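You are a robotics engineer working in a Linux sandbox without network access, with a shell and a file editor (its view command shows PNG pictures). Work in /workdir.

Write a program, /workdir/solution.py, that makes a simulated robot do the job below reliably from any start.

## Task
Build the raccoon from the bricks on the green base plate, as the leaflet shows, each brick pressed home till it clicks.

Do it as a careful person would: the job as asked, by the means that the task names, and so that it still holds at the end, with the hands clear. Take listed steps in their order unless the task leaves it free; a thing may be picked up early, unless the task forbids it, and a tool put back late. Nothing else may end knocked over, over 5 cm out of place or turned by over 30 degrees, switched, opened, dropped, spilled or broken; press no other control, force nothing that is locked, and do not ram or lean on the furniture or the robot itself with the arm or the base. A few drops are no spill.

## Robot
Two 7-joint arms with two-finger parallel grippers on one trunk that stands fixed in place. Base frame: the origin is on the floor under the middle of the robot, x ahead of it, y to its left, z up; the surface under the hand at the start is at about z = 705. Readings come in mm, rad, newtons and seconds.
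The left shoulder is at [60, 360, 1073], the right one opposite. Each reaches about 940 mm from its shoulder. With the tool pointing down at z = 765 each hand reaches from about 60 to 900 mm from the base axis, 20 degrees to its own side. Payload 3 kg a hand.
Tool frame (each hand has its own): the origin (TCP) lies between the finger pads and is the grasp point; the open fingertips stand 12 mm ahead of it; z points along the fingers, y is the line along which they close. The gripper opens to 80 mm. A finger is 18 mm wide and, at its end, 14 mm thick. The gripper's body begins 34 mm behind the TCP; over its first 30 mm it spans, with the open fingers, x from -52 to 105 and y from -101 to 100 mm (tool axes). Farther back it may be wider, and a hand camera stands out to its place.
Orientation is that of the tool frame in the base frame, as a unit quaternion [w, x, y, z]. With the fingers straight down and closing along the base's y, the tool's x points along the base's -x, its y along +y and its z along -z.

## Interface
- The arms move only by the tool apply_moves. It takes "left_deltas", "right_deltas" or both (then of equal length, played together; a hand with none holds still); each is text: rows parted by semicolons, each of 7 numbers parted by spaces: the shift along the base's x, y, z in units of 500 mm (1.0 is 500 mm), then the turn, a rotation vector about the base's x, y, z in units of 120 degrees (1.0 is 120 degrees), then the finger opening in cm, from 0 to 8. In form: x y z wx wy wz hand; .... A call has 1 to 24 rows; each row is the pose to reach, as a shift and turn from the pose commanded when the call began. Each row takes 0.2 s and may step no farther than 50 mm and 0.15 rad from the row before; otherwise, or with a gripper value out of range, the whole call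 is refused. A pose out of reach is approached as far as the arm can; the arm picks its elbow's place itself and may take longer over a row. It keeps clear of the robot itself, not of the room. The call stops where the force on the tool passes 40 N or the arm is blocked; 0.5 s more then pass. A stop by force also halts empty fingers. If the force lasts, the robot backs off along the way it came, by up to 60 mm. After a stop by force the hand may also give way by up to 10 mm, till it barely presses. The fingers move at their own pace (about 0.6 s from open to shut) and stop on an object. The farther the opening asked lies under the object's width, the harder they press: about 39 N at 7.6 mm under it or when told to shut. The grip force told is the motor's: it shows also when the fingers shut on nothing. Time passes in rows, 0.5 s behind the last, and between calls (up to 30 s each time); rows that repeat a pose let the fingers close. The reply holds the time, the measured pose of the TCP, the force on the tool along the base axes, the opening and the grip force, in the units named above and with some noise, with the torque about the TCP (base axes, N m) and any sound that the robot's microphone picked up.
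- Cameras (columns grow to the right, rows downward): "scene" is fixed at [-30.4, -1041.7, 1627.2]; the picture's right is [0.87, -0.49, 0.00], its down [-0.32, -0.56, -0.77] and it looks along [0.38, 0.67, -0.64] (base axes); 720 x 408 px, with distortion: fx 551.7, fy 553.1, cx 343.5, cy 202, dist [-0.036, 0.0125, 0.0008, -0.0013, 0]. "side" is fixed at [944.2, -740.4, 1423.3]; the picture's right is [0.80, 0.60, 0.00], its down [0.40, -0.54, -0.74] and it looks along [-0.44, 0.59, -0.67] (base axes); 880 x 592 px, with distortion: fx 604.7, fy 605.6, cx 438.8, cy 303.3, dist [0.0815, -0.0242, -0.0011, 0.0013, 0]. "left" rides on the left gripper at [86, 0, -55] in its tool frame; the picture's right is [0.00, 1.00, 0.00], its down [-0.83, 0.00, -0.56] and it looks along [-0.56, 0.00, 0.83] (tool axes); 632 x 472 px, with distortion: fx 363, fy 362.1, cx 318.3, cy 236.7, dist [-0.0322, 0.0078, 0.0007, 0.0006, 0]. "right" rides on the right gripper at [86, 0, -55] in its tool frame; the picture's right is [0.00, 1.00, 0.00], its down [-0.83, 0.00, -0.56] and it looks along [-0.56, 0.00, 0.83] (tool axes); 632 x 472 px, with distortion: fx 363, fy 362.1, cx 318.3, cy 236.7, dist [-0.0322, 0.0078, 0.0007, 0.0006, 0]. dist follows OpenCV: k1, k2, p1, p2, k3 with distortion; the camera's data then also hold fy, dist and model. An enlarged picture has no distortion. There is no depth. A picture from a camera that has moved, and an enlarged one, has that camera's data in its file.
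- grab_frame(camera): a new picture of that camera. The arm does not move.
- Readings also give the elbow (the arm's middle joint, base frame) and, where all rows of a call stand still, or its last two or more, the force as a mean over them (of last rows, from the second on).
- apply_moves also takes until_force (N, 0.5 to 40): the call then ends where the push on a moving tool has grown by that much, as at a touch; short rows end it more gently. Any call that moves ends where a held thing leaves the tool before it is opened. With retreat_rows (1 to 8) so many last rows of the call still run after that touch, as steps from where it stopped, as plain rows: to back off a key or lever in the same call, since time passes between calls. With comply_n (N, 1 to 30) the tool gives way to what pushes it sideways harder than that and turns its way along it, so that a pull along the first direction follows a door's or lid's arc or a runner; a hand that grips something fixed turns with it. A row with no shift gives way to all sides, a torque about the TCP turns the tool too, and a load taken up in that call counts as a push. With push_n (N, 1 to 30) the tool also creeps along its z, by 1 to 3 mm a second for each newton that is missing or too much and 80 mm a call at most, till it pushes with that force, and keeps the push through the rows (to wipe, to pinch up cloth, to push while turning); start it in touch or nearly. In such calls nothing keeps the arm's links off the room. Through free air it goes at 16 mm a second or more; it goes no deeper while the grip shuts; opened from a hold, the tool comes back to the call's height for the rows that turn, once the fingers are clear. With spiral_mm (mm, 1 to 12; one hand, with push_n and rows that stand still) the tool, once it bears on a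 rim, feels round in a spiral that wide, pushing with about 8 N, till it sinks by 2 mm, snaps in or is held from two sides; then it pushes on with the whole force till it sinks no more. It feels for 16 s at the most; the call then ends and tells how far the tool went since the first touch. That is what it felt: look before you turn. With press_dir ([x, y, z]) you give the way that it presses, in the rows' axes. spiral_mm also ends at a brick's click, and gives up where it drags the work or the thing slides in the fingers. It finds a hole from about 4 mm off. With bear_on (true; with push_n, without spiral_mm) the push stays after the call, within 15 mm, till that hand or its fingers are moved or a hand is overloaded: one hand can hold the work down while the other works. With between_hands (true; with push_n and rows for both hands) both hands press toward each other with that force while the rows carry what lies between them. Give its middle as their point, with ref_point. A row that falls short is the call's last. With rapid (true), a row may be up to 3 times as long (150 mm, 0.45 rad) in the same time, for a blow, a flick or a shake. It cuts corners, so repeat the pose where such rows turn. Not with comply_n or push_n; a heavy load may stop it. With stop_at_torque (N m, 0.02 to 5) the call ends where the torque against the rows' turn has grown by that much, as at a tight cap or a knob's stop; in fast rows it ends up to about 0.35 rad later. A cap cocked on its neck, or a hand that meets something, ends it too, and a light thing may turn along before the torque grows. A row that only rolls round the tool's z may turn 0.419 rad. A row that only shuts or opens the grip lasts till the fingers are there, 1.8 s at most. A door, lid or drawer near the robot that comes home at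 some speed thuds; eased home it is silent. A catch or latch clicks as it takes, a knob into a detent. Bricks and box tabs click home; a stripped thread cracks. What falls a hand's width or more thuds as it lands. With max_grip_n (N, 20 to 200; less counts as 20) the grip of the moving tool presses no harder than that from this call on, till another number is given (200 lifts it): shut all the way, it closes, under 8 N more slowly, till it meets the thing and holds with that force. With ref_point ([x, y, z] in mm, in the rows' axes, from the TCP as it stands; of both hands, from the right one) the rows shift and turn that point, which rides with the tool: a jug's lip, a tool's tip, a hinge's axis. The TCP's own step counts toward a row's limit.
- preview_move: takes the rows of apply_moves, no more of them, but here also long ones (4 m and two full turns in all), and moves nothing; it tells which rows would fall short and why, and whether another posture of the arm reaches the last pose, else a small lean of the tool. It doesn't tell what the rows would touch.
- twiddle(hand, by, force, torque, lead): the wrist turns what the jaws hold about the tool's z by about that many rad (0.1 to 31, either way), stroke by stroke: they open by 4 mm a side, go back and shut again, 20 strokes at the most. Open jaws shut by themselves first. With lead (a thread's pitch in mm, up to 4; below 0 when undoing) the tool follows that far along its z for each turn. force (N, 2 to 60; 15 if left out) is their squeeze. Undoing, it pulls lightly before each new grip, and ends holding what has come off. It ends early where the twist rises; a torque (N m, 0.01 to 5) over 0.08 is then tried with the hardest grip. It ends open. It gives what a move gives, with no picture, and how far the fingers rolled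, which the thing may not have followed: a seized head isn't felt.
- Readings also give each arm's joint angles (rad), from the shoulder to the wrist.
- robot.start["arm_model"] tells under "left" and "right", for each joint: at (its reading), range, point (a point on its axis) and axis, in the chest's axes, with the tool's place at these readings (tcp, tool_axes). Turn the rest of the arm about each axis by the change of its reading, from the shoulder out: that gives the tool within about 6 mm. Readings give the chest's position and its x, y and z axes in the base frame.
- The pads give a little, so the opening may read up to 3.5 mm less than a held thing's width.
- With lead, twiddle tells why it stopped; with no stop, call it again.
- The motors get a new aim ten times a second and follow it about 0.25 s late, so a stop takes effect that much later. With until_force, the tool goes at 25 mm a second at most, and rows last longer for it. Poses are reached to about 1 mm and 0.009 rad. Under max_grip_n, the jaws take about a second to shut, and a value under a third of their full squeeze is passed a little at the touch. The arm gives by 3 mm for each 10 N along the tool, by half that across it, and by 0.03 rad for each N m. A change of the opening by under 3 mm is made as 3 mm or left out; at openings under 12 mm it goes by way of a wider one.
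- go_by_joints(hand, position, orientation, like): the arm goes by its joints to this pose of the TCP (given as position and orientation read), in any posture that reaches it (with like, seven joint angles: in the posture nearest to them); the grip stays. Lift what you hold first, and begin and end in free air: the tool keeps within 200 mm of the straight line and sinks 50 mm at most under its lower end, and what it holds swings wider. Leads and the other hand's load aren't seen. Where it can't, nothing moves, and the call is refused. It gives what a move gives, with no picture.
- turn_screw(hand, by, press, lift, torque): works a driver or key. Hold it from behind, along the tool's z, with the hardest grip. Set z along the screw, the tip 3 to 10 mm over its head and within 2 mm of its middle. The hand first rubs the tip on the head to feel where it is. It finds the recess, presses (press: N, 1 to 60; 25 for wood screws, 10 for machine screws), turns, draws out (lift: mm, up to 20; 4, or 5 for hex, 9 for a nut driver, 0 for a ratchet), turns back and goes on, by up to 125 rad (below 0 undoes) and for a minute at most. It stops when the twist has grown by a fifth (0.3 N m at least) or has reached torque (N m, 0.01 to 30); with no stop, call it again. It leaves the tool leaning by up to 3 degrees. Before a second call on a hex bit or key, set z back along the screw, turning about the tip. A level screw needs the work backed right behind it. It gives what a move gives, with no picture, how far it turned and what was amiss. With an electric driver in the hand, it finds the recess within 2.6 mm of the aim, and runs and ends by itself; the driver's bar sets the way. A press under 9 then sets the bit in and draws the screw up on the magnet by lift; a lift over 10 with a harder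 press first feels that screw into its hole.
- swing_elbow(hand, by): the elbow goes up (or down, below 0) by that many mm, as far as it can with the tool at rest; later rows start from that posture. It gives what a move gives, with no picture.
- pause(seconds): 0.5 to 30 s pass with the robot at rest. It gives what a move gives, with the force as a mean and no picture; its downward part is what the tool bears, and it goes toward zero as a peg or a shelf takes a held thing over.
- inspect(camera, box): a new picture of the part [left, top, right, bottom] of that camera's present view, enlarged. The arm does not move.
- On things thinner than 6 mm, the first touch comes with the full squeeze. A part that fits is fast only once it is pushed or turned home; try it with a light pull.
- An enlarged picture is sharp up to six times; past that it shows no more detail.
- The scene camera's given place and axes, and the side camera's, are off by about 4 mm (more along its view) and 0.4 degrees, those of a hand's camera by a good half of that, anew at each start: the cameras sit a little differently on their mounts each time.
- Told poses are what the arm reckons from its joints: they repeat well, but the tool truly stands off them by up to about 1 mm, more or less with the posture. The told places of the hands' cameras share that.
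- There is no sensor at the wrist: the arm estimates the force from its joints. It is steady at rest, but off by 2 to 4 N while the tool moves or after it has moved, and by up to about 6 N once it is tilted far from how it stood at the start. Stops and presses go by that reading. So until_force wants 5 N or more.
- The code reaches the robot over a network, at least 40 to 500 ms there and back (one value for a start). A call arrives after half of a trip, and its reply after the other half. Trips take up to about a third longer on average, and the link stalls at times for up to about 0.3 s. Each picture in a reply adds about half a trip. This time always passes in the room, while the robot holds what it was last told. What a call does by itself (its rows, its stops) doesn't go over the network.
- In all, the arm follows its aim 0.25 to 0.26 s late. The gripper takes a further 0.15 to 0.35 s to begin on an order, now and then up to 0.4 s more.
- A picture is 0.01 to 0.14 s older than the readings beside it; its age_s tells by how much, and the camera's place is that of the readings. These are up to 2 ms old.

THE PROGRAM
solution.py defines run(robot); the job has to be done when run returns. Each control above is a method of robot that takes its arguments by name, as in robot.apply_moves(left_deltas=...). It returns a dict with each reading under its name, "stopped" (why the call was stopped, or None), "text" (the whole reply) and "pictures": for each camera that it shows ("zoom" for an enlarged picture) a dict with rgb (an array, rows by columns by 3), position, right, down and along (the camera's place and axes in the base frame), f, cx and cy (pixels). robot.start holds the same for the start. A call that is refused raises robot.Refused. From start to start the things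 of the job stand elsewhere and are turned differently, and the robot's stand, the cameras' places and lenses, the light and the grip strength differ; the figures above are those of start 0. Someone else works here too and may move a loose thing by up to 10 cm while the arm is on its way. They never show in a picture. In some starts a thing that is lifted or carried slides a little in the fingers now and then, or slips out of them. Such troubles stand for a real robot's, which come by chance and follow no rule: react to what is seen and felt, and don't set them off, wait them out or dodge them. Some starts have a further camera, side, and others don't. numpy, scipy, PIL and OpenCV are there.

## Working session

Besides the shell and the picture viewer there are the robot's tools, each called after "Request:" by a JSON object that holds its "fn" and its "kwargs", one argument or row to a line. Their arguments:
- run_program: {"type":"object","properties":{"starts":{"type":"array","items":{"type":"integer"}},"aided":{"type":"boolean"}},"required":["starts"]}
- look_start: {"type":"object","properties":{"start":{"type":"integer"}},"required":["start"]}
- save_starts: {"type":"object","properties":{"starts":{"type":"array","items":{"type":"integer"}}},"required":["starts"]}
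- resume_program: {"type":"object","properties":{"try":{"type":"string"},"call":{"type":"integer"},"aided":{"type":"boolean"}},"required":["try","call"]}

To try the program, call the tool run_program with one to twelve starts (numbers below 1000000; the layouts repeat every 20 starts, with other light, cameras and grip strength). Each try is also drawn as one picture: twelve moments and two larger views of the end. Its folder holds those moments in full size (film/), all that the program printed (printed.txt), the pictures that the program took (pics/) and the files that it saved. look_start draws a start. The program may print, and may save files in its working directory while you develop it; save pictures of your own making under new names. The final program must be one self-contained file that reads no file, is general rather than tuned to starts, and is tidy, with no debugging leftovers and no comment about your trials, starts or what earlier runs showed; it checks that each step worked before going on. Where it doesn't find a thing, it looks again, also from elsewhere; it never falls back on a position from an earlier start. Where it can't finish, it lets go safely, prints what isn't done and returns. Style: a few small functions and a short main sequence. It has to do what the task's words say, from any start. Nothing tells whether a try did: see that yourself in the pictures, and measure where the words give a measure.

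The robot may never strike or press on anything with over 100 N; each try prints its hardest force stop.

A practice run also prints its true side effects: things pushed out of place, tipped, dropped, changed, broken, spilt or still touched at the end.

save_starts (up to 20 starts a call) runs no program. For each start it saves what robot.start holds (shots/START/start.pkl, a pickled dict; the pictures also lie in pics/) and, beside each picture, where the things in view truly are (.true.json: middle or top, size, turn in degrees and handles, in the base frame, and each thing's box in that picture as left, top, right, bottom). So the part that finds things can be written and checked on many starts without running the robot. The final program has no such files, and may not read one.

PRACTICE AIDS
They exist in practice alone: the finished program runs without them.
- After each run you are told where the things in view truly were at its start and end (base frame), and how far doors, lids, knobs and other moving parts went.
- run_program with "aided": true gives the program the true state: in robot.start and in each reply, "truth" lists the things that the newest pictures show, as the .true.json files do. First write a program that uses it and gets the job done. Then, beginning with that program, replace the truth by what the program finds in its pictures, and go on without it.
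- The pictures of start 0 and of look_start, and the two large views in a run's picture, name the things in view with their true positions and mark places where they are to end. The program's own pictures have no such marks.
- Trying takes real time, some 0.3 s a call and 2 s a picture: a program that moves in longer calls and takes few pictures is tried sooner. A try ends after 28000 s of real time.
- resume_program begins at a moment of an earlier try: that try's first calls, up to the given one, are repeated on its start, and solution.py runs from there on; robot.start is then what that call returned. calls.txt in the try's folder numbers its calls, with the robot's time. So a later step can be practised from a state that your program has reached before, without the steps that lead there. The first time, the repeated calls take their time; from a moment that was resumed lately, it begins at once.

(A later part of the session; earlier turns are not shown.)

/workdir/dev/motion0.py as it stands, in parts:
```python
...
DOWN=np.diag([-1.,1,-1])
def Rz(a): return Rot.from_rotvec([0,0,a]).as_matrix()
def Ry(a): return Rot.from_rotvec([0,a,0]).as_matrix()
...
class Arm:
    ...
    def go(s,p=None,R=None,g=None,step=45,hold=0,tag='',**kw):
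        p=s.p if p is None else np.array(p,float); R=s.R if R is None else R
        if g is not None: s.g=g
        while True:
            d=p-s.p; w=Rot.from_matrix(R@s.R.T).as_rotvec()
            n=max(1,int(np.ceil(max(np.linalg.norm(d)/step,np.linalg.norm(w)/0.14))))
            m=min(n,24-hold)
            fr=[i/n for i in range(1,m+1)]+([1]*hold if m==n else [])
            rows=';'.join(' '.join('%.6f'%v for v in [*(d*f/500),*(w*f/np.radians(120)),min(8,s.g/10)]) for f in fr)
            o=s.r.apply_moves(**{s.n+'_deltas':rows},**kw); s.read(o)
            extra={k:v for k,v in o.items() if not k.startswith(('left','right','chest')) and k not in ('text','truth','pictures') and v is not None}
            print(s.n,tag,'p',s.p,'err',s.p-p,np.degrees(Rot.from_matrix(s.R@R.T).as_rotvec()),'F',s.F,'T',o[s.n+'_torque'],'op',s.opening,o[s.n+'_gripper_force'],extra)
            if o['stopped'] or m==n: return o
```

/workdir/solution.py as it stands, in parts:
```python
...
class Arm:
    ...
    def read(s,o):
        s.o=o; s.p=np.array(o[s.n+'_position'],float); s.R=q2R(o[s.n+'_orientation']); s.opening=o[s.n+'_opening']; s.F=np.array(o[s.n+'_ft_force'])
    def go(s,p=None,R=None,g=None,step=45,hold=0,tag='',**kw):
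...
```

View /workdir/dev/a.jpg

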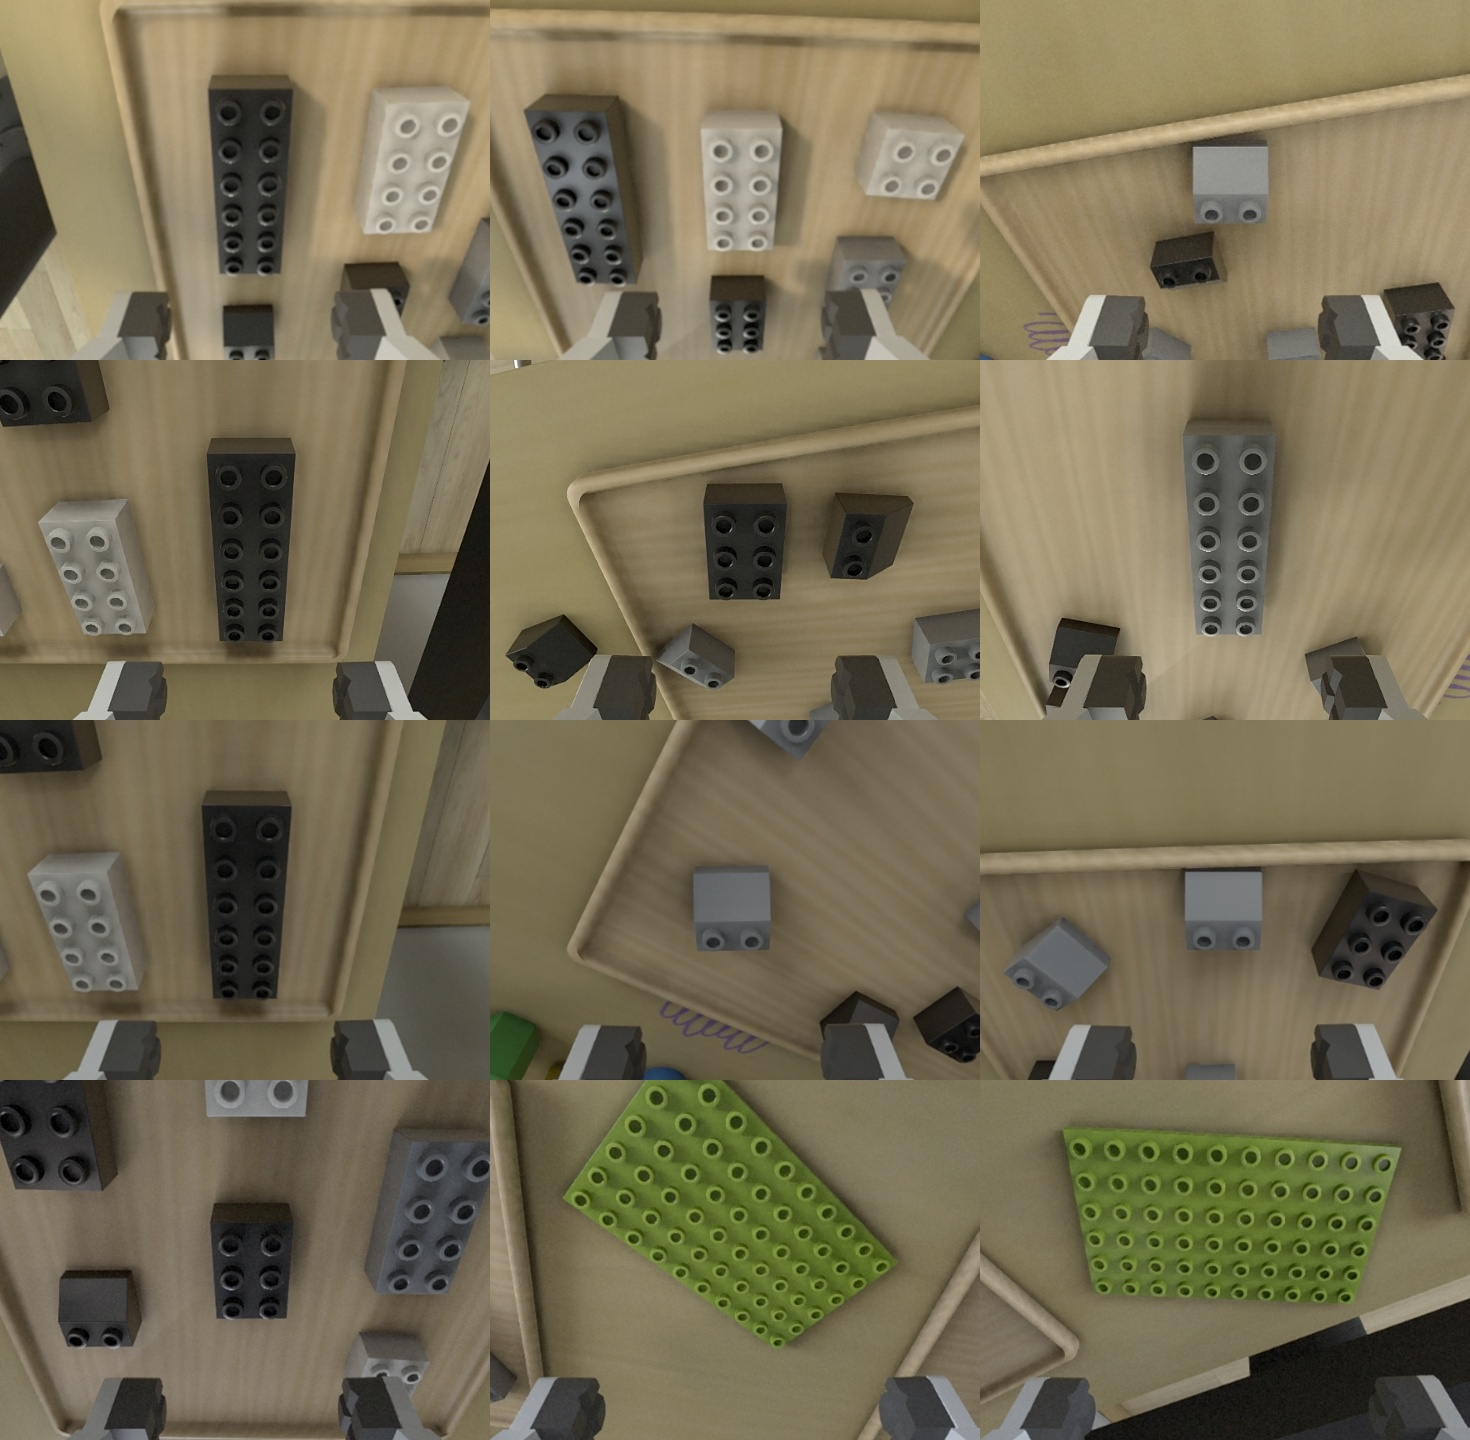

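```bash
cd /workdir; mkdir -p src
cat > src/10_shapes.py <<'E'
"""Builds the brick raccoon on the green base plate with both arms. Lengths are in mm, angles in rad."""
from collections import namedtuple
from itertools import product

import cv2
import numpy as np
from numpy.linalg import inv, norm
from scipy.optimize import least_squares
from scipy.spatial.transform import Rotation

# ---------------------------------------------------------------- poses (4 x 4 matrices)

X, Y, Z = np.eye(3)


def shift(offset):
    pose = np.eye(4)
    pose[:3, 3] = offset
    return pose


def turn(rotvec):
    pose = np.eye(4)
    pose[:3, :3] = cv2.Rodrigues(np.asarray(rotvec, float))[0]
    return pose


def from_six(six):
    return shift(six[:3]) @ turn(six[3:])


def to_six(pose):
    return np.r_[pose[:3, 3], Rotation.from_matrix(pose[:3, :3]).as_rotvec()]


def apply(pose, points):
    return np.asarray(points) @ pose[:3, :3].T + pose[:3, 3]


def heading(pose):
    return np.arctan2(pose[1, 0], pose[0, 0])


def wrap(angle):
    return (angle + np.pi) % (2 * np.pi) - np.pi


def unit(vectors):
    return vectors / np.maximum(norm(vectors, axis=-1, keepdims=True), 1e-9)


# ---------------------------------------------------------------- shapes

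PITCH, HEIGHT, PLATE_HEIGHT = 16.0, 19.2, 6.4
STUD_HEIGHT, STUD_RADIUS, HOLE_RADIUS = 4.2, 4.7, 3.1
Edges = namedtuple("Edges", "points tangents outward lengths")


class Shape:
    """A convex profile in x and z drawn out along y, with hollow studs on top."""

    def __init__(self, profile, width, studs=()):
        ring = np.array([[x, 0, z] for x, z in profile], float)
        normals = unit(np.cross(np.roll(ring, -1, 0) - ring, -Y))
        self.normals = np.vstack([normals, Y, -Y])
        self.limits = np.r_[(normals * ring).sum(1), width / 2, width / 2]
        front, back = ring - Y * width / 2, ring + Y * width / 2
        self.corners = np.vstack([front, back])
        self.size = np.ptp(self.corners, axis=0)
        self.studs = np.array([[x, y, self.size[2]] for x, y in studs]).reshape(-1, 3)
        rows = []
        for a, b in [*zip(front, np.roll(front, 1, 0)), *zip(back, np.roll(back, 1, 0)), *zip(front, back)]:
            count = max(1, round(norm(b - a) / 3))
            rows += [(a + (b - a) * (i + 0.5) / count, unit(b - a), 0 * X, 3.0) for i in range(count)]
        for stud, angle in product(self.studs + Z * STUD_HEIGHT, np.arange(12) * np.pi / 6):
            radial = X * np.cos(angle) + Y * np.sin(angle)
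            rows.append((stud + radial * HOLE_RADIUS, np.cross(Z, radial), radial, 1.6))
            rows.append((stud + radial * STUD_RADIUS - Z * 0.3, np.cross(Z, radial), 0 * X, 1.6))
        self.edges = Edges(*map(np.array, zip(*rows)))

    def hides(self, eye, points):
        """Tells for each point whether the shape stands between it and the eye."""
        rays = points - eye + 1e-9
        ends = 1 - 0.3 / norm(rays, axis=1)
        slope = rays @ self.normals.T
        cut = (self.limits - 0.05 - self.normals @ eye) / slope
        enter, leave = np.where(slope < 0, cut, 0).max(1), np.where(slope > 0, cut, 9).min(1)
        hidden = enter < np.minimum(leave, ends)
        slab = np.sort((self.size[2] + np.array([0, STUD_HEIGHT - 0.4]) - eye[2]) / rays[:, 2:], axis=1)
        slab[:, 1] = np.minimum(slab[:, 1], ends)
        studs, flat = (self.studs - eye)[:, :2], rays[:, :2]
        along, square = flat @ studs.T, (flat ** 2).sum(1, keepdims=True)
        nearest = np.clip(along / square, slab[:, :1], slab[:, 1:])
        miss = nearest ** 2 * square - 2 * nearest * along + (studs ** 2).sum(1)
        return hidden | ((miss < STUD_RADIUS ** 2).any(1) & (slab[:, 0] < slab[:, 1]))


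def block(columns, rows=2, height=HEIGHT):
    half = columns * PITCH / 2 - 0.1
    studs = product(*[(np.arange(n) - (n - 1) / 2) * PITCH for n in (columns, rows)])
    return Shape([(-half, 0), (half, 0), (half, height), (-half, height)], rows * PITCH - 0.2, studs)


PLATE = block(10, 6, PLATE_HEIGHT)
SHAPES = {f"2x{n}": block(n) for n in (2, 3, 4, 6)}
SHAPES["slope"] = Shape([(-15.9, 0), (15.9, 0), (15.9, HEIGHT), (0, HEIGHT), (-15.9, 4)], 31.8, [(8, -8), (8, 8)])

E
cat > src/20_vision.py <<'E'
# ---------------------------------------------------------------- fitting shapes to pictures


class View:
    """An undistorted picture with its camera."""

    def __init__(self, picture, mount_error=np.eye(4)):
        self.told = shift(picture["position"])
        self.told[:3, :3] = np.column_stack([picture[axis] for axis in ("right", "down", "along")])
        self.pose = self.told @ mount_error
        self.eye = self.pose[:3, 3]
        self.f, self.centre = picture["f"], np.array([picture["cx"], picture["cy"]])
        self.rgb = np.asarray(picture["rgb"], np.float32)
        self.size = np.array(self.rgb.shape[1::-1])
        red, green, blue = cv2.split(np.log(cv2.GaussianBlur(self.rgb, (0, 0), 0.9) + 15))
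        self.tones = cv2.merge([(red + green + blue) / 3, (red + green) / 2 - blue, green - red])

    def project(self, points):
        local = apply(inv(self.pose), points)
        return local[..., :2] / np.maximum(local[..., 2:], 1) * self.f + self.centre

    def on_level(self, pixels, z):
        flat = (np.asarray(pixels) - self.centre) / self.f
        rays = flat @ self.pose[:3, :2].T + self.pose[:3, 2]
        return self.eye + rays * (z - self.eye[2]) / rays[..., 2:]

    def scale(self, point):
        """Pixels per mm at a point."""
        return self.f / max((point - self.eye) @ self.pose[:3, 2], 30)

    def shows(self, points, margin=4):
        pixels = self.project(points)
        return ((pixels > margin) & (pixels < self.size - 1 - margin)).all(-1)


def visible_edges(view, parts, covers=()):
    """The edge points of parts, given as (shape, pose), that neither they nor the covers hide."""
    placed = [(apply(pose, s.edges.points), s.edges.tangents @ pose[:3, :3].T, s.edges.outward @ pose[:3, :3].T,
               s.edges.lengths) for s, pose in parts]
    edges = Edges(*map(np.concatenate, zip(*placed)))
    keep = view.shows(edges.points)
    for shape, pose in [*parts, *covers]:
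        keep[keep] = ~shape.hides(apply(inv(pose), view.eye), apply(inv(pose), edges.points[keep]))
    return Edges(*(field[keep] for field in edges))


def sample(image, pixels):
    flat = pixels.reshape(len(pixels), -1, 2).astype(np.float32)
    values = cv2.remap(image, flat, None, cv2.INTER_LINEAR, borderMode=cv2.BORDER_REPLICATE)
    return values.reshape(*pixels.shape[:-1], -1)


def match_edges(view, edges, motion, spread):
    """Seeks the picture's edge across each edge point. Gives the directions, offsets (px) and qualities."""
    pixels = view.project(apply(motion, edges.points))
    along = view.project(apply(motion, edges.points + edges.tangents * edges.lengths[:, None])) - pixels
    across = unit(along[:, ::-1] * [1, -1])
    outward = view.project(apply(motion, edges.points + edges.outward)) - pixels
    brighter = np.sign(np.round((outward * across).sum(1), 4))
    steps = np.arange(-int(2.5 * spread) - 3, int(2.5 * spread) + 4)
    grid = (pixels[:, None, None] + steps[:, None, None] * across[:, None, None]
            + np.linspace(-0.45, 0.45, 7)[:, None] * along[:, None, None])
    profile = sample(view.tones, grid).mean(2)
    slope = (profile[:, 2:] - profile[:, :-2]) / 2
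    strength = norm(slope, axis=2) * (slope[..., 0] * brighter[:, None] >= 0)
    before, here, after = strength[:, :-2], strength[:, 1:-1], strength[:, 2:]
    offsets = steps[2:-2] + np.clip((after - before) / np.maximum(4 * here - 2 * before - 2 * after, 1e-6), -1, 1)
    quality = (here >= before) * (here > after) * here ** 2 / (here ** 2 + 0.015 ** 2)
    quality *= np.exp(-0.5 * (offsets / spread) ** 2)
    best = np.arange(len(pixels)), (quality * np.sqrt(here)).argmax(1)
    return across, offsets[best], quality[best]


def align(view, parts, frame, freedom, covers=(), reach=1.0):
    """Moves the parts together onto the picture's edges.

    freedom tells how far they may plausibly shift along and turn about the frame's axes.
    Gives the motion, the share of their edges that was found, and the length of edge in view.
    """
    six, motion = np.zeros(6), np.eye(4)
    stiffness = np.diag(1 / np.square(freedom))
    scale = view.scale(frame[:3, 3])
    finest = max(0.9, 0.25 * scale)
    for i, spread in enumerate([*np.geomspace(max(reach * scale, finest), finest, 7), finest, finest]):
        if i in (0, 5):
            edges = visible_edges(view, [(shape, motion @ pose) for shape, pose in parts], covers)
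            undo = inv(motion)
            if len(edges.points) < 12:
                return motion, 0.0, 0.0
        across, offsets, quality = match_edges(view, edges, motion @ undo, spread)
        points = apply(motion @ undo, edges.points)
        local = apply(inv(view.pose), points)
        pull = np.c_[across, -(across * local[:, :2]).sum(1) / local[:, 2]] * view.f / local[:, 2:]
        pull = pull @ view.pose[:3, :3].T @ frame[:3, :3]
        jacobian = np.c_[pull, np.cross(apply(inv(frame), points) - six[:3], pull)]
        weighted = jacobian.T * quality / spread ** 2
        six += np.linalg.solve(weighted @ jacobian + stiffness, weighted @ offsets - stiffness @ six)
        motion = frame @ from_six(six) @ inv(frame)
    return motion, np.average(quality, weights=edges.lengths), edges.lengths.sum()


def edge_maps(view, factor):
    """How clear an edge lies near each pixel of the shrunk picture, for eight directions."""
    small = cv2.resize(view.tones, None, fx=factor, fy=factor, interpolation=cv2.INTER_AREA)
    dx, dy = (cv2.Sobel(small, cv2.CV_32F, *order) / 8 for order in ((1, 0), (0, 1)))
    total = (dx ** 2 + dy ** 2).sum(2)
    clear = total / (total + 0.02 ** 2 + 0.5 * cv2.blur(total, (7, 7)))
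    shares = [((dx * np.cos(a) + dy * np.sin(a)) ** 2).sum(2) / (total + 1e-9) for a in np.arange(8) * np.pi / 8]
    return np.array([cv2.dilate(np.float32(clear * share ** 3), np.ones((2, 2))) for share in shares])


def slide(view, guesses, reach, covers=()):
    """Slides each guess, a list of parts, level to where its edges suit the picture best.

    Gives a score and the shift for each.
    """
    scale = view.scale(guesses[0][0][1][:3, 3])
    factor = min(1, 1.5 / scale)
    pad = int(reach * scale * factor) + 1
    maps = np.pad(edge_maps(view, factor), ((0, 0), (pad, pad + 2), (pad, pad + 2)))
    windows = np.lib.stride_tricks.sliding_window_view(maps, (2 * pad + 1,) * 2, axis=(1, 2))
    results = []
    for parts in guesses:
        edges = visible_edges(view, parts, covers)
        if len(edges.points) < 12:
            results.append((-np.inf, np.eye(4)))
            continue
        pixels = view.project(edges.points)
        along = view.project(edges.points + edges.tangents) - pixels
        direction = np.round(np.arctan2(along[:, 0], -along[:, 1]) * 8 / np.pi).astype(int) % 8
        columns, rows = np.round((pixels + 0.5) * factor).astype(int).T
        scores = np.tensordot(np.float32(edges.lengths), windows[direction, rows, columns], 1)
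        step = (np.array(np.unravel_index(scores.argmax(), scores.shape))[::-1] - pad) / factor
        middle = edges.points.mean(0)
        results.append((scores.max() - 0.3 * edges.lengths.sum(),
                        shift(view.on_level(view.project(middle) + step, middle[2]) - middle)))
    return results

E
cat > dev/vt.py <<'E'
import sys,glob,pickle,json,time
for f in sorted(glob.glob('/workdir/src/[12]*.py')): exec(open(f).read())
np.set_printoptions(precision=2,suppress=True,linewidth=200)
def undist(p):
    if 'dist' not in p: return p
    K=np.array([[p['f'],0,p['cx']],[0,p['fy'],p['cy']],[0,0,1]]); K2=K.copy(); K2[1,1]=p['f']
    m=cv2.initUndistortRectifyMap(K,np.array(p['dist'],float),None,K2,(632,472),cv2.CV_32FC1)
    return dict(p,rgb=cv2.remap(p['rgb'],*m,cv2.INTER_CUBIC,borderMode=cv2.BORDER_REPLICATE))
def loadpic(f):
    p=json.load(open(f[:-4]+'.json')); p['rgb']=cv2.imread(f)[...,::-1]; return undist(p)
def truth(s):
    T={}
    for f in glob.glob(f'/workdir/shots/{s%20}/pics/*.true.json'):
        for t in json.load(open(f))['things']: T[(t['name'],tuple(t['centre']))]=t
    return list(T.values())
def kind(t):
    n=t['name']
    return 'slope' if 'sloped' in n else '2x%d'%dict(two=2,three=3,four=4,six=6)[n.split()[1].split('-')[2]]
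def tpose(t): return shift([*t['centre'][:2],t['foot_top_z'][0]])@turn(Z*np.radians(t['yaw']))
def draw(view,parts,covers=(),k=2,crop=None,size=None):
    im=np.ascontiguousarray((255*(view.rgb[...,::-1]/255)**.65).astype('uint8')); im=cv2.resize(im,None,fx=k,fy=k,interpolation=cv2.INTER_CUBIC)
    e=visible_edges(view,parts,covers)
    if len(e.points)==0: return im if size is None else cv2.resize(im,size)
    px=(view.project(e.points)+.5)*k-.5
    _,_,q=match_edges(view,e,np.eye(4),max(.9,.25*view.scale(e.points.mean(0))))
    for p,qq in zip(px,q): cv2.circle(im,tuple(int(v*16) for v in p),20,(0,255,255) if qq>.4 else (0,0,255),-1,cv2.LINE_AA,4)
    if crop:
        c=(px.min(0)+px.max(0))/2; r=np.ptp(px,axis=0).max()/2+crop
        im=cv2.getRectSubPix(im,(int(2*r),int(2*r)),tuple(c))
    return im if size is None else cv2.resize(im,size,interpolation=cv2.INTER_AREA)
def grid(ims,cols,f='/workdir/dev/a.jpg'):
    ims=list(ims)
    while len(ims)%cols: ims.append(ims[0]*0)
    cv2.imwrite(f,np.vstack([np.hstack(ims[i:i+cols]) for i in range(0,len(ims),cols)]))
E
cat > dev/t1.py <<'E'
exec(open('/workdir/dev/vt.py').read())
ims=[]
for s in (3,8,11,13):
    L=pickle.load(open(f'runs/006_start{s}/log.pkl','rb')); T=truth(s)
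    for l in L:
        v=View(undist(l['pic'])); tool=np.eye(4); tool[:3,:3]=l['R']; tool[:3,3]=l['p']
        if l['tag']=='plate':
            P=tpose([t for t in T if 'plate' in t['name']][0]); t0=time.time()
            (sc,m),=slide(v,[[(PLATE,P)]],10); P1=m@P; t1=time.time()
            m,q,n=align(v,[(PLATE,P1)],P1,[5,5,5,.03,.03,.05]); P2=m@P1
            d=to_six(inv(P)@P2); print(s,l['hand'],'%.0f %.2f %.0f'%(sc,q,n),P1[:3,3],P2[:3,3],np.degrees(d[3:]),'t %.2f %.2f'%(t1-t0,time.time()-t1),(inv(tool)@v.told)[:3,3])
        if l['tag']=='hover':
            t=min((t for t in T if 'brick' in t['name']),key=lambda t:norm(t['centre'][:2]-l['p'][:2])); S=SHAPES[kind(t)]
            G=[tpose(t)@turn(Z*a) for a in (0,np.pi)]; r=slide(v,[[(S,g)] for g in G],10); i=np.argmax([x[0] for x in r]); P1=r[i][1]@G[i]
            m,q,n=align(v,[(S,P1)],P1,[5,5,5,.005,.005,.1]); P2=m@P1
            print(s,t['name'],i,'%.0f %.0f q %.2f %.0f'%(r[0][0],r[1][0],q,n),P2[:3,3]-G[0][:3,3])
            if kind(t)=='slope' and len(ims)<7: ims.append(draw(v,[(S,P2)],k=5,crop=20,size=(380,380)))
ims.append(draw(v,[(PLATE,m@P1)],k=3)[500:880,700:1080])
grid(ims,4)
E
python3 dev/t1.py
```

```text
3 black two-by-six brick 0 125 125 q 0.32 776 [ 0.55 -1.18 -4.56]
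3 white two-by-four brick 0 146 146 q 0.77 562 [ 1.09 -3.35 -6.94]
3 grey two-by-two sloped brick 1 38 109 q 0.69 287 [-1.03 -0.66 -1.35]
3 grey two-by-six brick 0 318 318 q 0.78 776 [-1.46 -0.16 -1.81]
3 grey two-by-two sloped brick 1 34 112 q 0.67 317 [-0.55  0.09 -1.22]
3 left 427 0.34 3007 [486.45  43.75 705.  ] [486.58  43.8  704.51] [-1.24  1.45  0.43] t 0.05 0.05 [ 86.26   0.47 -54.2 ]
3 left 260 0.39 2814 [487.62  43.49 705.  ] [487.53  42.75 702.26] [-3.92 -0.4   0.33] t 0.04 0.06 [ 85.49  -0.67 -53.6 ]
3 left 297 0.39 2985 [487.32  44.66 705.  ] [487.54  42.85 701.61] [ 0.64  1.06 -0.4 ] t 0.04 0.06 [ 86.15  -0.56 -53.82]
3 left 235 0.38 2862 [488.64  43.29 705.  ] [487.34  43.05 702.47] [-1.61 -0.3   0.44] t 0.04 0.06 [ 85.36  -1.12 -53.72]
8 black two-by-six brick 1 231 231 q 0.80 776 [ 0.05  3.05 -3.53]
8 white two-by-four brick 0 181 181 q 0.86 562 [ 0.64 -4.53 -3.41]
8 black two-by-three brick 0 185 185 q 0.81 455 [-1.49  3.06  0.34]
8 grey two-by-six brick 1 234 234 q 0.81 776 [1.39 3.98 1.21]
8 grey two-by-two sloped brick 1 35 108 q 0.74 317 [-0.76  3.66  1.91]
8 right 692 0.80 2807 [ 318.08 -168.31  705.  ] [ 316.89 -167.65  707.02] [-0.09  0.18  0.14] t 0.04 0.06 [ 85.79   1.47 -55.65]
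8 right 955 0.83 2814 [ 315.6  -170.56  705.  ] [ 315.87 -170.69  708.25] [0.3  0.32 0.11] t 0.05 0.05 [ 85.47   0.77 -55.36]
8 right 965 0.82 2894 [ 317.   -173.29  705.  ] [ 316.93 -174.09  706.95] [-0.28  0.18  0.13] t 0.04 0.06 [ 84.92  -0.5  -55.26]
8 right 869 0.73 2985 [ 321.17 -172.42  705.  ] [ 321.88 -172.14  706.76] [-0.01 -0.03  0.1 ] t 0.04 0.06 [ 86.19  -0.57 -55.09]
11 white two-by-four brick 1 215 215 q 0.79 562 [ 0.26 -1.34 -1.45]
11 black two-by-six brick 0 313 313 q 0.74 776 [ 1.98  0.94 -2.22]
11 grey two-by-two sloped brick 1 40 122 q 0.72 287 [ 0.03 -1.4   2.77]
11 grey two-by-six brick 0 259 259 q 0.76 776 [-2.11  0.48  2.97]
11 grey two-by-two sloped brick 1 33 124 q 0.67 287 [ 1.28  1.92 -0.2 ]
11 left 1008 0.71 2935 [417.28 -98.61 705.  ] [417.93 -98.15 703.73] [ 0.05 -0.1  -0.12] t 0.04 0.06 [ 84.85  -0.11 -53.79]
11 left 981 0.75 2814 [415.78 -98.77 705.  ] [415.98 -98.57 703.08] [ 0.43 -0.23 -0.12] t 0.04 0.06 [ 84.53   0.55 -54.02]
11 left 908 0.71 2985 [414.6  -97.41 705.  ] [414.18 -98.37 703.11] [ 0.14  0.05 -0.33] t 0.04 0.07 [ 85.25   0.46 -53.72]
11 left 1023 0.72 2901 [417.37 -95.5  705.  ] [416.45 -95.39 703.51] [ 0.54  0.07 -0.07] t 0.04 0.06 [ 86.64  -0.51 -54.07]
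13 black two-by-three brick 0 186 186 q 0.78 455 [ 0.49  2.07 -1.86]
13 white two-by-four brick 1 234 234 q 0.82 562 [ 0.1   1.38 -0.96]
13 black two-by-two brick 0 143 143 q 0.81 355 [-1.7   1.42 -0.99]
13 black two-by-two sloped brick 1 44 130 q 0.74 317 [1.36 0.52 0.28]
13 grey two-by-six brick 0 295 295 q 0.72 776 [-0.66  0.35  2.06]
13 left 1101 0.74 2961 [308.9  -33.28 705.  ] [309.18 -33.23 704.1 ] [0.04 0.04 0.12] t 0.04 0.06 [ 85.58   1.2  -53.29]
13 left 1116 0.79 2814 [310.59 -32.39 705.  ] [310.53 -32.27 704.75] [-0.09  0.19  0.28] t 0.04 0.06 [ 85.51   1.65 -53.14]
13 left 896 0.75 2824 [311.88 -31.16 705.  ] [311.5  -31.98 703.96] [-0.38  0.05  0.18] t 0.04 0.05 [ 87.1    0.01 -53.5 ]
13 left 1071 0.72 2985 [311.84 -34.53 705.  ] [311.38 -34.23 703.9 ] [0.18 0.53 0.12] t 0.04 0.06 [ 85.41  -1.19 -54.28]
```

View /workdir/dev/a.jpg

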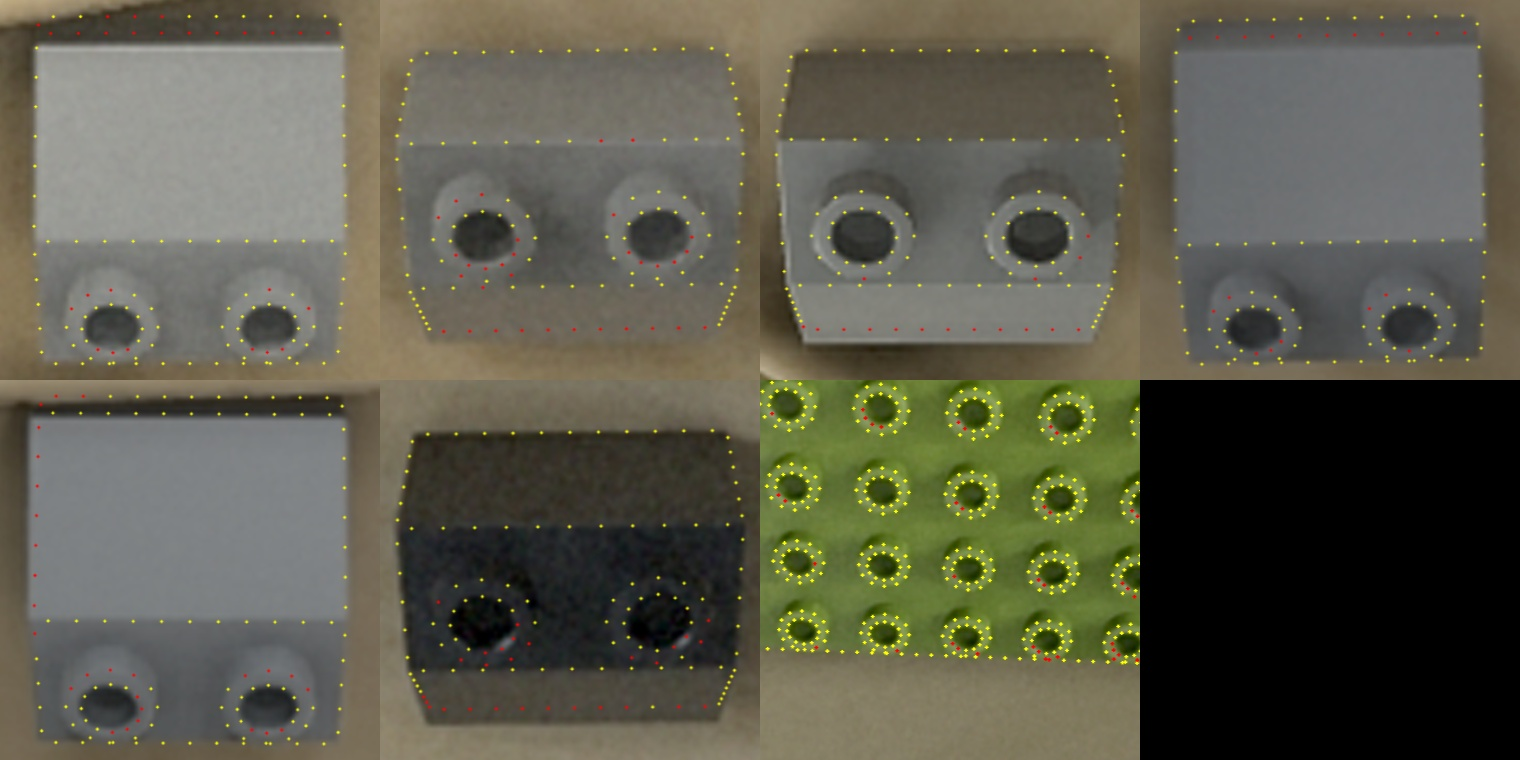

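```bash
cd /workdir
cat dev/motion0.py | sed 's/^            print(s.n,tag/            if o["stopped"] or np.linalg.norm(s.p-p)>2 and m==n: print(s.n,tag/' > solution.py; cat >> solution.py <<'E'
def run(robot):
    A={h:Arm(robot,h) for h in ('left','right')}
    T=robot.start['truth']; log=[]
    def snap(a,tag,pt=None,r=0,t=None):
        box=[0,0,632,472]
        if pt is not None:
            l=np.array([[0,1,0],[-.827,0,-.562],[-.562,0,.827]])@(a.R.T@(pt-a.p)-[86,0,-55]); u,v=l[:2]/l[2]*363+[318,237]; h=r*363/l[2]
            box=[int(x) for x in np.clip([u-h*4/3,v-h,u+h*4/3,v+h],0,[632,472,632,472])]
        o=robot.inspect(camera=a.n,box=box)
        log.append(dict(tag=tag,hand=a.n,pic=o['pictures']['zoom'],p=a.p,R=a.R,t=t,box=box))
    plate=[t for t in T if 'plate' in t['name']][0]; pc=np.array(plate['centre'])
    for h,sg in (('left',1),('right',-1)):
        a=A[h]; a.go([500,pc[1]+sg*300,1056],Ry(np.radians(34))@DOWN); snap(a,'survey')
        for t in T:
            if 'brick' in t['name'] and sg*(t['centre'][1]-pc[1])>0: snap(a,'far',np.array(t['centre']),t['size'][0]/2+30,t)
    rng=np.random.default_rng(int(pc[0]))
    for h,sg,n in (('left',1,2),('right',-1,2)):
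        a=A[h]; B=[t for t in T if 'brick' in t['name'] and sg*(t['centre'][1]-pc[1])>0]
        a.go([420,pc[1]+sg*350,1000],DOWN)
        for i in rng.permutation(len(B))[:n]:
            b=B[i]; c=np.array(b['centre']); R=Rz(np.radians((b['yaw']+90)%180-90))@DOWN
            a.go([c[0],c[1],785],R,50); snap(a,'hover',c,b['size'][0]/2+15,b)
        a.go([400,pc[1]+sg*400,950],DOWN)
    for h,sg in (('left',1),('right',-1)):
      a=A[h]
      az=np.arctan2(pc[1]-sg*360,pc[0]-60)
      for yaw,lean in ((0,30),(-70,0),(20,0),(110,0)):
        R=Rz(az-sg*np.radians(yaw))@Ry(np.radians(lean))@DOWN
        a.go(pc-R@(np.array([86,0,-55])+190*np.array([-.45,0,.89])),R,80); snap(a,'plate',pc,60,plate)
      a.go([400,pc[1]+sg*400,950],DOWN)
    pickle.dump(log,open('log.pkl','wb'))
E
```

```text
(no output)
```

Request:
{"fn": "run_program", "kwargs": {
  "starts": [3,8,12,15,10],
  "aided": true
}}

```text
start 3: the program ran to its end; ended at 65 s after 48 calls; force stops 0; side effects: none; picture: runs/008_start3/film.png
truly, at the start (base frame, mm): light green base plate middle [488.0, 44.0, 710.0], turned 2.0 degrees; black two-by-three brick middle [541.0, 311.0, 723.0], turned 95.0 degrees; black two-by-three brick middle [449.0, -319.0, 723.0], turned 83.0 degrees; black two-by-two brick middle [587.0, -265.0, 723.0], turned 33.0 degrees; grey two-by-six brick middle [528.0, -277.0, 723.0], turned 84.0 degrees; white two-by-two brick middle [618.0, 251.0, 723.0], turned 89.0 degrees; white two-by-two brick middle [605.0, 424.0, 723.0], turned 90.0 degrees; grey two-by-two sloped brick middle [611.0, -333.0, 723.0], turned 28.0 degrees; grey two-by-two sloped brick middle [522.0, -449.0, 723.0], turned -108.0 degrees; black two-by-two sloped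 brick middle [471.0, 280.0, 723.0], turned 95.0 degrees; white two-by-four brick middle [534.0, 403.0, 723.0], turned -85.0 degrees; black two-by-six brick middle [466.0, 389.0, 723.0], turned -87.0 degrees; grey two-by-four brick middle [608.0, 338.0, 723.0], turned 94.0 degrees; black two-by-two sloped brick middle [559.0, -404.0, 723.0], turned 85.0 degrees; black two-by-two sloped brick middle [439.0, -249.0, 723.0], turned -165.0 degrees; wooden play tray middle [547.0, 324.0, 712.0], turned -87.0 degrees
truly, at the end (base frame, mm): light green base plate middle [488.0, 44.0, 710.0], turned 2.0 degrees; black two-by-three brick middle [541.0, 311.0, 723.0], turned 95.0 degrees; black two-by-three brick middle [449.0, -319.0, 723.0], turned 83.0 degrees; black two-by-two brick middle [587.0, -265.0, 723.0], turned 33.0 degrees; grey two-by-six brick middle [528.0, -277.0, 723.0], turned 84.0 degrees; white two-by-two brick middle [618.0, 251.0, 723.0], turned 89.0 degrees; white two-by-two brick middle [605.0, 424.0, 723.0], turned 90.0 degrees; grey two-by-two sloped brick middle [611.0, -333.0, 723.0], turned 28.0 degrees; grey two-by-two sloped brick middle [522.0, -449.0, 723.0], turned -108.0 degrees; black two-by-two sloped brick middle [471.0, 280.0, 723.0], turned 95.0 degrees; white two-by-four brick middle [534.0, 403.0, 723.0], turned -85.0 degrees; black two-by-six brick middle [466.0, 389.0, 723.0], turned -87.0 degrees; grey two-by-four brick middle [608.0, 338.0, 723.0], turned 94.0 degrees; black two-by-two sloped brick middle [559.0, -404.0, 723.0], turned 85.0 degrees; black two-by-two sloped brick middle [439.0, -249.0, 723.0], turned -165.0 degrees; wooden play tray middle [530.0, -326.0, 712.0], turned -98.0 degrees
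truly, parts that move: left birch drawer slides from 0 (shut) to 304 (open) mm: 0 at the start, 0 to 0 on the way, 0 at the end

start 8: the program ran to its end; ended at 63 s after 48 calls; force stops 0; side effects: none; picture: runs/008_start8/film.png
truly, at the start (base frame, mm): light green base plate middle [319.0, -172.0, 710.0], turned -59.0 degrees; black two-by-three brick middle [352.0, 130.0, 723.0], turned 90.0 degrees; black two-by-three brick middle [292.0, -520.0, 723.0], turned -11.0 degrees; black two-by-two brick middle [466.0, -559.0, 723.0], turned 80.0 degrees; grey two-by-six brick middle [377.0, -392.0, 723.0], turned 91.0 degrees; white two-by-two brick middle [425.0, 64.0, 723.0], turned 85.0 degrees; white two-by-two brick middle [425.0, 238.0, 723.0], turned 85.0 degrees; grey two-by-two sloped brick middle [365.0, -561.0, 723.0], turned -55.0 degrees; grey two-by-two sloped brick middle [444.0, -481.0, 723.0], turned -61.0 degrees; black two-by-two sloped brick middle [280.0, 104.0, 723.0], turned 90.0 degrees; white two-by-four brick middle [353.0, 223.0, 723.0], turned -90.0 degrees; black two-by-six brick middle [284.0, 214.0, 723.0], turned -92.0 degrees; grey two-by-four brick middle [421.0, 152.0, 723.0], turned 90.0 degrees; black two-by-two sloped brick middle [348.0, -641.0, 717.0], turned 104.0 degrees; black two-by-two sloped brick middle [299.0, -467.0, 723.0], turned 76.0 degrees; leaflet middle [692.0, -27.0, 838.0], turned -77.0 degrees
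truly, at the end (base frame, mm): light green base plate middle [319.0, -172.0, 710.0], turned -59.0 degrees; black two-by-three brick middle [352.0, 130.0, 723.0], turned 90.0 degrees; black two-by-three brick middle [292.0, -520.0, 723.0], turned -11.0 degrees; black two-by-two brick middle [466.0, -559.0, 723.0], turned 80.0 degrees; grey two-by-six brick middle [377.0, -392.0, 723.0], turned 91.0 degrees; white two-by-two brick middle [425.0, 64.0, 723.0], turned 85.0 degrees; white two-by-two brick middle [425.0, 238.0, 723.0], turned 85.0 degrees; grey two-by-two sloped brick middle [365.0, -561.0, 723.0], turned -55.0 degrees; grey two-by-two sloped brick middle [444.0, -481.0, 723.0], turned -61.0 degrees; black two-by-two sloped brick middle [280.0, 104.0, 723.0], turned 90.0 degrees; white two-by-four brick middle [353.0, 223.0, 723.0], turned -90.0 degrees; black two-by-six brick middle [284.0, 214.0, 723.0], turned -92.0 degrees; grey two-by-four brick middle [421.0, 152.0, 723.0], turned 90.0 degrees; black two-by-two sloped brick middle [348.0, -641.0, 717.0], turned 104.0 degrees; black two-by-two sloped brick middle [299.0, -467.0, 723.0], turned 76.0 degrees; wooden play tray middle [359.0, 142.0, 712.0], turned -91.0 degrees
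truly, parts that move: left birch drawer slides from 0 (shut) to 304 (open) mm: 0 at the start, 0 to 0 on the way, 0 at the end
right  p [ 367.2 -139.6  808.4] err [ 1.68 -1.37 -0.16] [-0.04  0.04 -0.53] F [-0.3  0.6  1.6] T [-0.17, -0.02, 0.13] op 80.1 0.0 {'time': 48.7}

start 12: the program ran to its end; ended at 64 s after 48 calls; force stops 0; side effects: none; picture: runs/008_start12/film.png
truly, at the start (base frame, mm): light green base plate middle [374.0, -1.0, 710.0], turned -55.0 degrees; black two-by-three brick middle [422.0, 261.0, 723.0], turned 90.0 degrees; black two-by-three brick middle [410.0, -298.0, 723.0], turned -58.0 degrees; black two-by-two brick middle [367.0, -410.0, 723.0], turned -142.0 degrees; grey two-by-six brick middle [506.0, -263.0, 723.0], turned -138.0 degrees; white two-by-two brick middle [494.0, 195.0, 723.0], turned 85.0 degrees; white two-by-two brick middle [496.0, 369.0, 723.0], turned 85.0 degrees; grey two-by-two sloped brick middle [454.0, -451.0, 723.0], turned 16.0 degrees; grey two-by-two sloped brick middle [523.0, -416.0, 723.0], turned 51.0 degrees; black two-by-two sloped brick middle [350.0, 236.0, 723.0], turned 90.0 degrees; white two-by-four brick middle [424.0, 354.0, 723.0], turned -90.0 degrees; black two-by-six brick middle [355.0, 346.0, 723.0], turned -92.0 degrees; grey two-by-four brick middle [492.0, 283.0, 723.0], turned 90.0 degrees; black two-by-two sloped brick middle [477.0, -350.0, 723.0], turned -5.0 degrees; black two-by-two sloped brick middle [354.0, -264.0, 723.0], turned -91.0 degrees; wooden play tray middle [429.0, 274.0, 712.0], turned -92.0 degrees
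truly, at the end (base frame, mm): light green base plate middle [374.0, -1.0, 710.0], turned -55.0 degrees; black two-by-three brick middle [422.0, 261.0, 723.0], turned 90.0 degrees; black two-by-three brick middle [410.0, -298.0, 723.0], turned -58.0 degrees; black two-by-two brick middle [367.0, -410.0, 723.0], turned -142.0 degrees; grey two-by-six brick middle [506.0, -263.0, 723.0], turned -138.0 degrees; white two-by-two brick middle [494.0, 195.0, 723.0], turned 85.0 degrees; white two-by-two brick middle [496.0, 369.0, 723.0], turned 85.0 degrees; grey two-by-two sloped brick middle [454.0, -451.0, 723.0], turned 16.0 degrees; grey two-by-two sloped brick middle [499.0, -397.0, 723.0], turned 50.0 degrees; black two-by-two sloped brick middle [350.0, 236.0, 723.0], turned 90.0 degrees; white two-by-four brick middle [424.0, 354.0, 723.0], turned -90.0 degrees; black two-by-six brick middle [355.0, 346.0, 723.0], turned -92.0 degrees; grey two-by-four brick middle [492.0, 283.0, 723.0], turned 90.0 degrees; black two-by-two sloped brick middle [477.0, -350.0, 723.0], turned -5.0 degrees; black two-by-two sloped brick middle [354.0, -264.0, 723.0], turned -91.0 degrees; wooden play tray middle [434.0, -342.0, 712.0], turned -89.0 degrees
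truly, parts that move: left birch drawer slides from 0 (shut) to 304 (open) mm: 0 at the start, 0 to 0 on the way, 0 at the end

start 15: the program ran to its end; ended at 57 s after 48 calls; force stops 0; side effects: none; picture: runs/008_start15/film.png
truly, at the start (base frame, mm): light green base plate middle [472.0, -107.0, 710.0], turned -176.0 degrees; black two-by-three brick middle [500.0, 165.0, 723.0], turned 92.0 degrees; black two-by-three brick middle [538.0, -508.0, 723.0], turned 62.0 degrees; black two-by-two brick middle [551.0, -435.0, 723.0], turned -117.0 degrees; grey two-by-six brick middle [564.0, -306.0, 723.0], turned 19.0 degrees; white two-by-two brick middle [574.0, 101.0, 723.0], turned 86.0 degrees; white two-by-two brick middle [570.0, 275.0, 723.0], turned 87.0 degrees; grey two-by-two sloped brick middle [497.0, -587.0, 717.0], turned 153.0 degrees; grey two-by-two sloped brick middle [476.0, -510.0, 723.0], turned -93.0 degrees; black two-by-two sloped brick middle [429.0, 138.0, 723.0], turned 92.0 degrees; white two-by-four brick middle [499.0, 258.0, 723.0], turned -88.0 degrees; black two-by-six brick middle [430.0, 247.0, 723.0], turned -90.0 degrees; grey two-by-four brick middle [569.0, 189.0, 723.0], turned 91.0 degrees; black two-by-two sloped brick middle [606.0, -471.0, 723.0], turned -114.0 degrees; black two-by-two sloped brick middle [431.0, -448.0, 723.0], turned 76.0 degrees; wooden play tray middle [535.0, -400.0, 712.0], turned -90.0 degrees
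truly, at the end (base frame, mm): light green base plate middle [472.0, -107.0, 710.0], turned -176.0 degrees; black two-by-three brick middle [500.0, 165.0, 723.0], turned 92.0 degrees; black two-by-three brick middle [538.0, -508.0, 723.0], turned 62.0 degrees; black two-by-two brick middle [551.0, -435.0, 723.0], turned -117.0 degrees; grey two-by-six brick middle [564.0, -306.0, 723.0], turned 19.0 degrees; white two-by-two brick middle [574.0, 101.0, 723.0], turned 86.0 degrees; white two-by-two brick middle [570.0, 275.0, 723.0], turned 87.0 degrees; grey two-by-two sloped brick middle [497.0, -587.0, 717.0], turned 153.0 degrees; grey two-by-two sloped brick middle [476.0, -510.0, 723.0], turned -93.0 degrees; black two-by-two sloped brick middle [429.0, 138.0, 723.0], turned 92.0 degrees; white two-by-four brick middle [499.0, 258.0, 723.0], turned -88.0 degrees; black two-by-six brick middle [430.0, 247.0, 723.0], turned -90.0 degrees; grey two-by-four brick middle [569.0, 189.0, 723.0], turned 91.0 degrees; black two-by-two sloped brick middle [606.0, -471.0, 723.0], turned -114.0 degrees; black two-by-two sloped brick middle [431.0, -448.0, 723.0], turned 76.0 degrees; wooden play tray middle [507.0, 177.0, 712.0], turned -90.0 degrees
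truly, parts that move: left birch drawer slides from 0 (shut) to 304 (open) mm: 0 at the start, 0 to 0 on the way, 0 at the end

start 10: the program ran to its end; ended at 62 s after 48 calls; force stops 0; side effects: none; picture: runs/008_start10/film.png
truly, at the start (base frame, mm): light green base plate middle [372.0, -15.0, 710.0], turned 161.0 degrees; black two-by-three brick middle [417.0, 252.0, 723.0], turned 96.0 degrees; black two-by-three brick middle [354.0, -355.0, 723.0], turned 91.0 degrees; black two-by-two brick middle [347.0, -430.0, 723.0], turned -99.0 degrees; grey two-by-six brick middle [417.0, -335.0, 723.0], turned 67.0 degrees; white two-by-two brick middle [495.0, 193.0, 723.0], turned 90.0 degrees; white two-by-two brick middle [480.0, 366.0, 723.0], turned 91.0 degrees; grey two-by-two sloped brick middle [506.0, -334.0, 723.0], turned 74.0 degrees; grey two-by-two sloped brick middle [484.0, -419.0, 723.0], turned 16.0 degrees; black two-by-two sloped brick middle [348.0, 219.0, 723.0], turned 96.0 degrees; white two-by-four brick middle [409.0, 344.0, 723.0], turned -84.0 degrees; black two-by-six brick middle [342.0, 329.0, 723.0], turned -86.0 degrees; grey two-by-four brick middle [484.0, 280.0, 723.0], turned 95.0 degrees; black two-by-two sloped brick middle [375.0, -529.0, 717.0], turned 118.0 degrees; black two-by-two sloped brick middle [353.0, -256.0, 723.0], turned 6.0 degrees; wooden play tray middle [422.0, 264.0, 712.0], turned -86.0 degrees
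truly, at the end (base frame, mm): light green base plate middle [372.0, -15.0, 710.0], turned 161.0 degrees; black two-by-three brick middle [417.0, 252.0, 723.0], turned 96.0 degrees; black two-by-three brick middle [354.0, -355.0, 723.0], turned 91.0 degrees; black two-by-two brick middle [347.0, -430.0, 723.0], turned -99.0 degrees; grey two-by-six brick middle [417.0, -335.0, 723.0], turned 67.0 degrees; white two-by-two brick middle [495.0, 193.0, 723.0], turned 90.0 degrees; white two-by-two brick middle [480.0, 366.0, 723.0], turned 91.0 degrees; grey two-by-two sloped brick middle [506.0, -334.0, 723.0], turned 74.0 degrees; grey two-by-two sloped brick middle [484.0, -419.0, 723.0], turned 16.0 degrees; black two-by-two sloped brick middle [348.0, 219.0, 723.0], turned 96.0 degrees; white two-by-four brick middle [409.0, 344.0, 723.0], turned -84.0 degrees; black two-by-six brick middle [342.0, 329.0, 723.0], turned -86.0 degrees; grey two-by-four brick middle [484.0, 280.0, 723.0], turned 95.0 degrees; black two-by-two sloped brick middle [375.0, -529.0, 717.0], turned 118.0 degrees; black two-by-two sloped brick middle [353.0, -256.0, 723.0], turned 6.0 degrees; wooden play tray middle [435.0, -350.0, 712.0], turned -90.0 degrees
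truly, parts that move: left birch drawer slides from 0 (shut) to 304 (open) mm: 0 at the start, 0 to 0 on the way, 0 at the end
```

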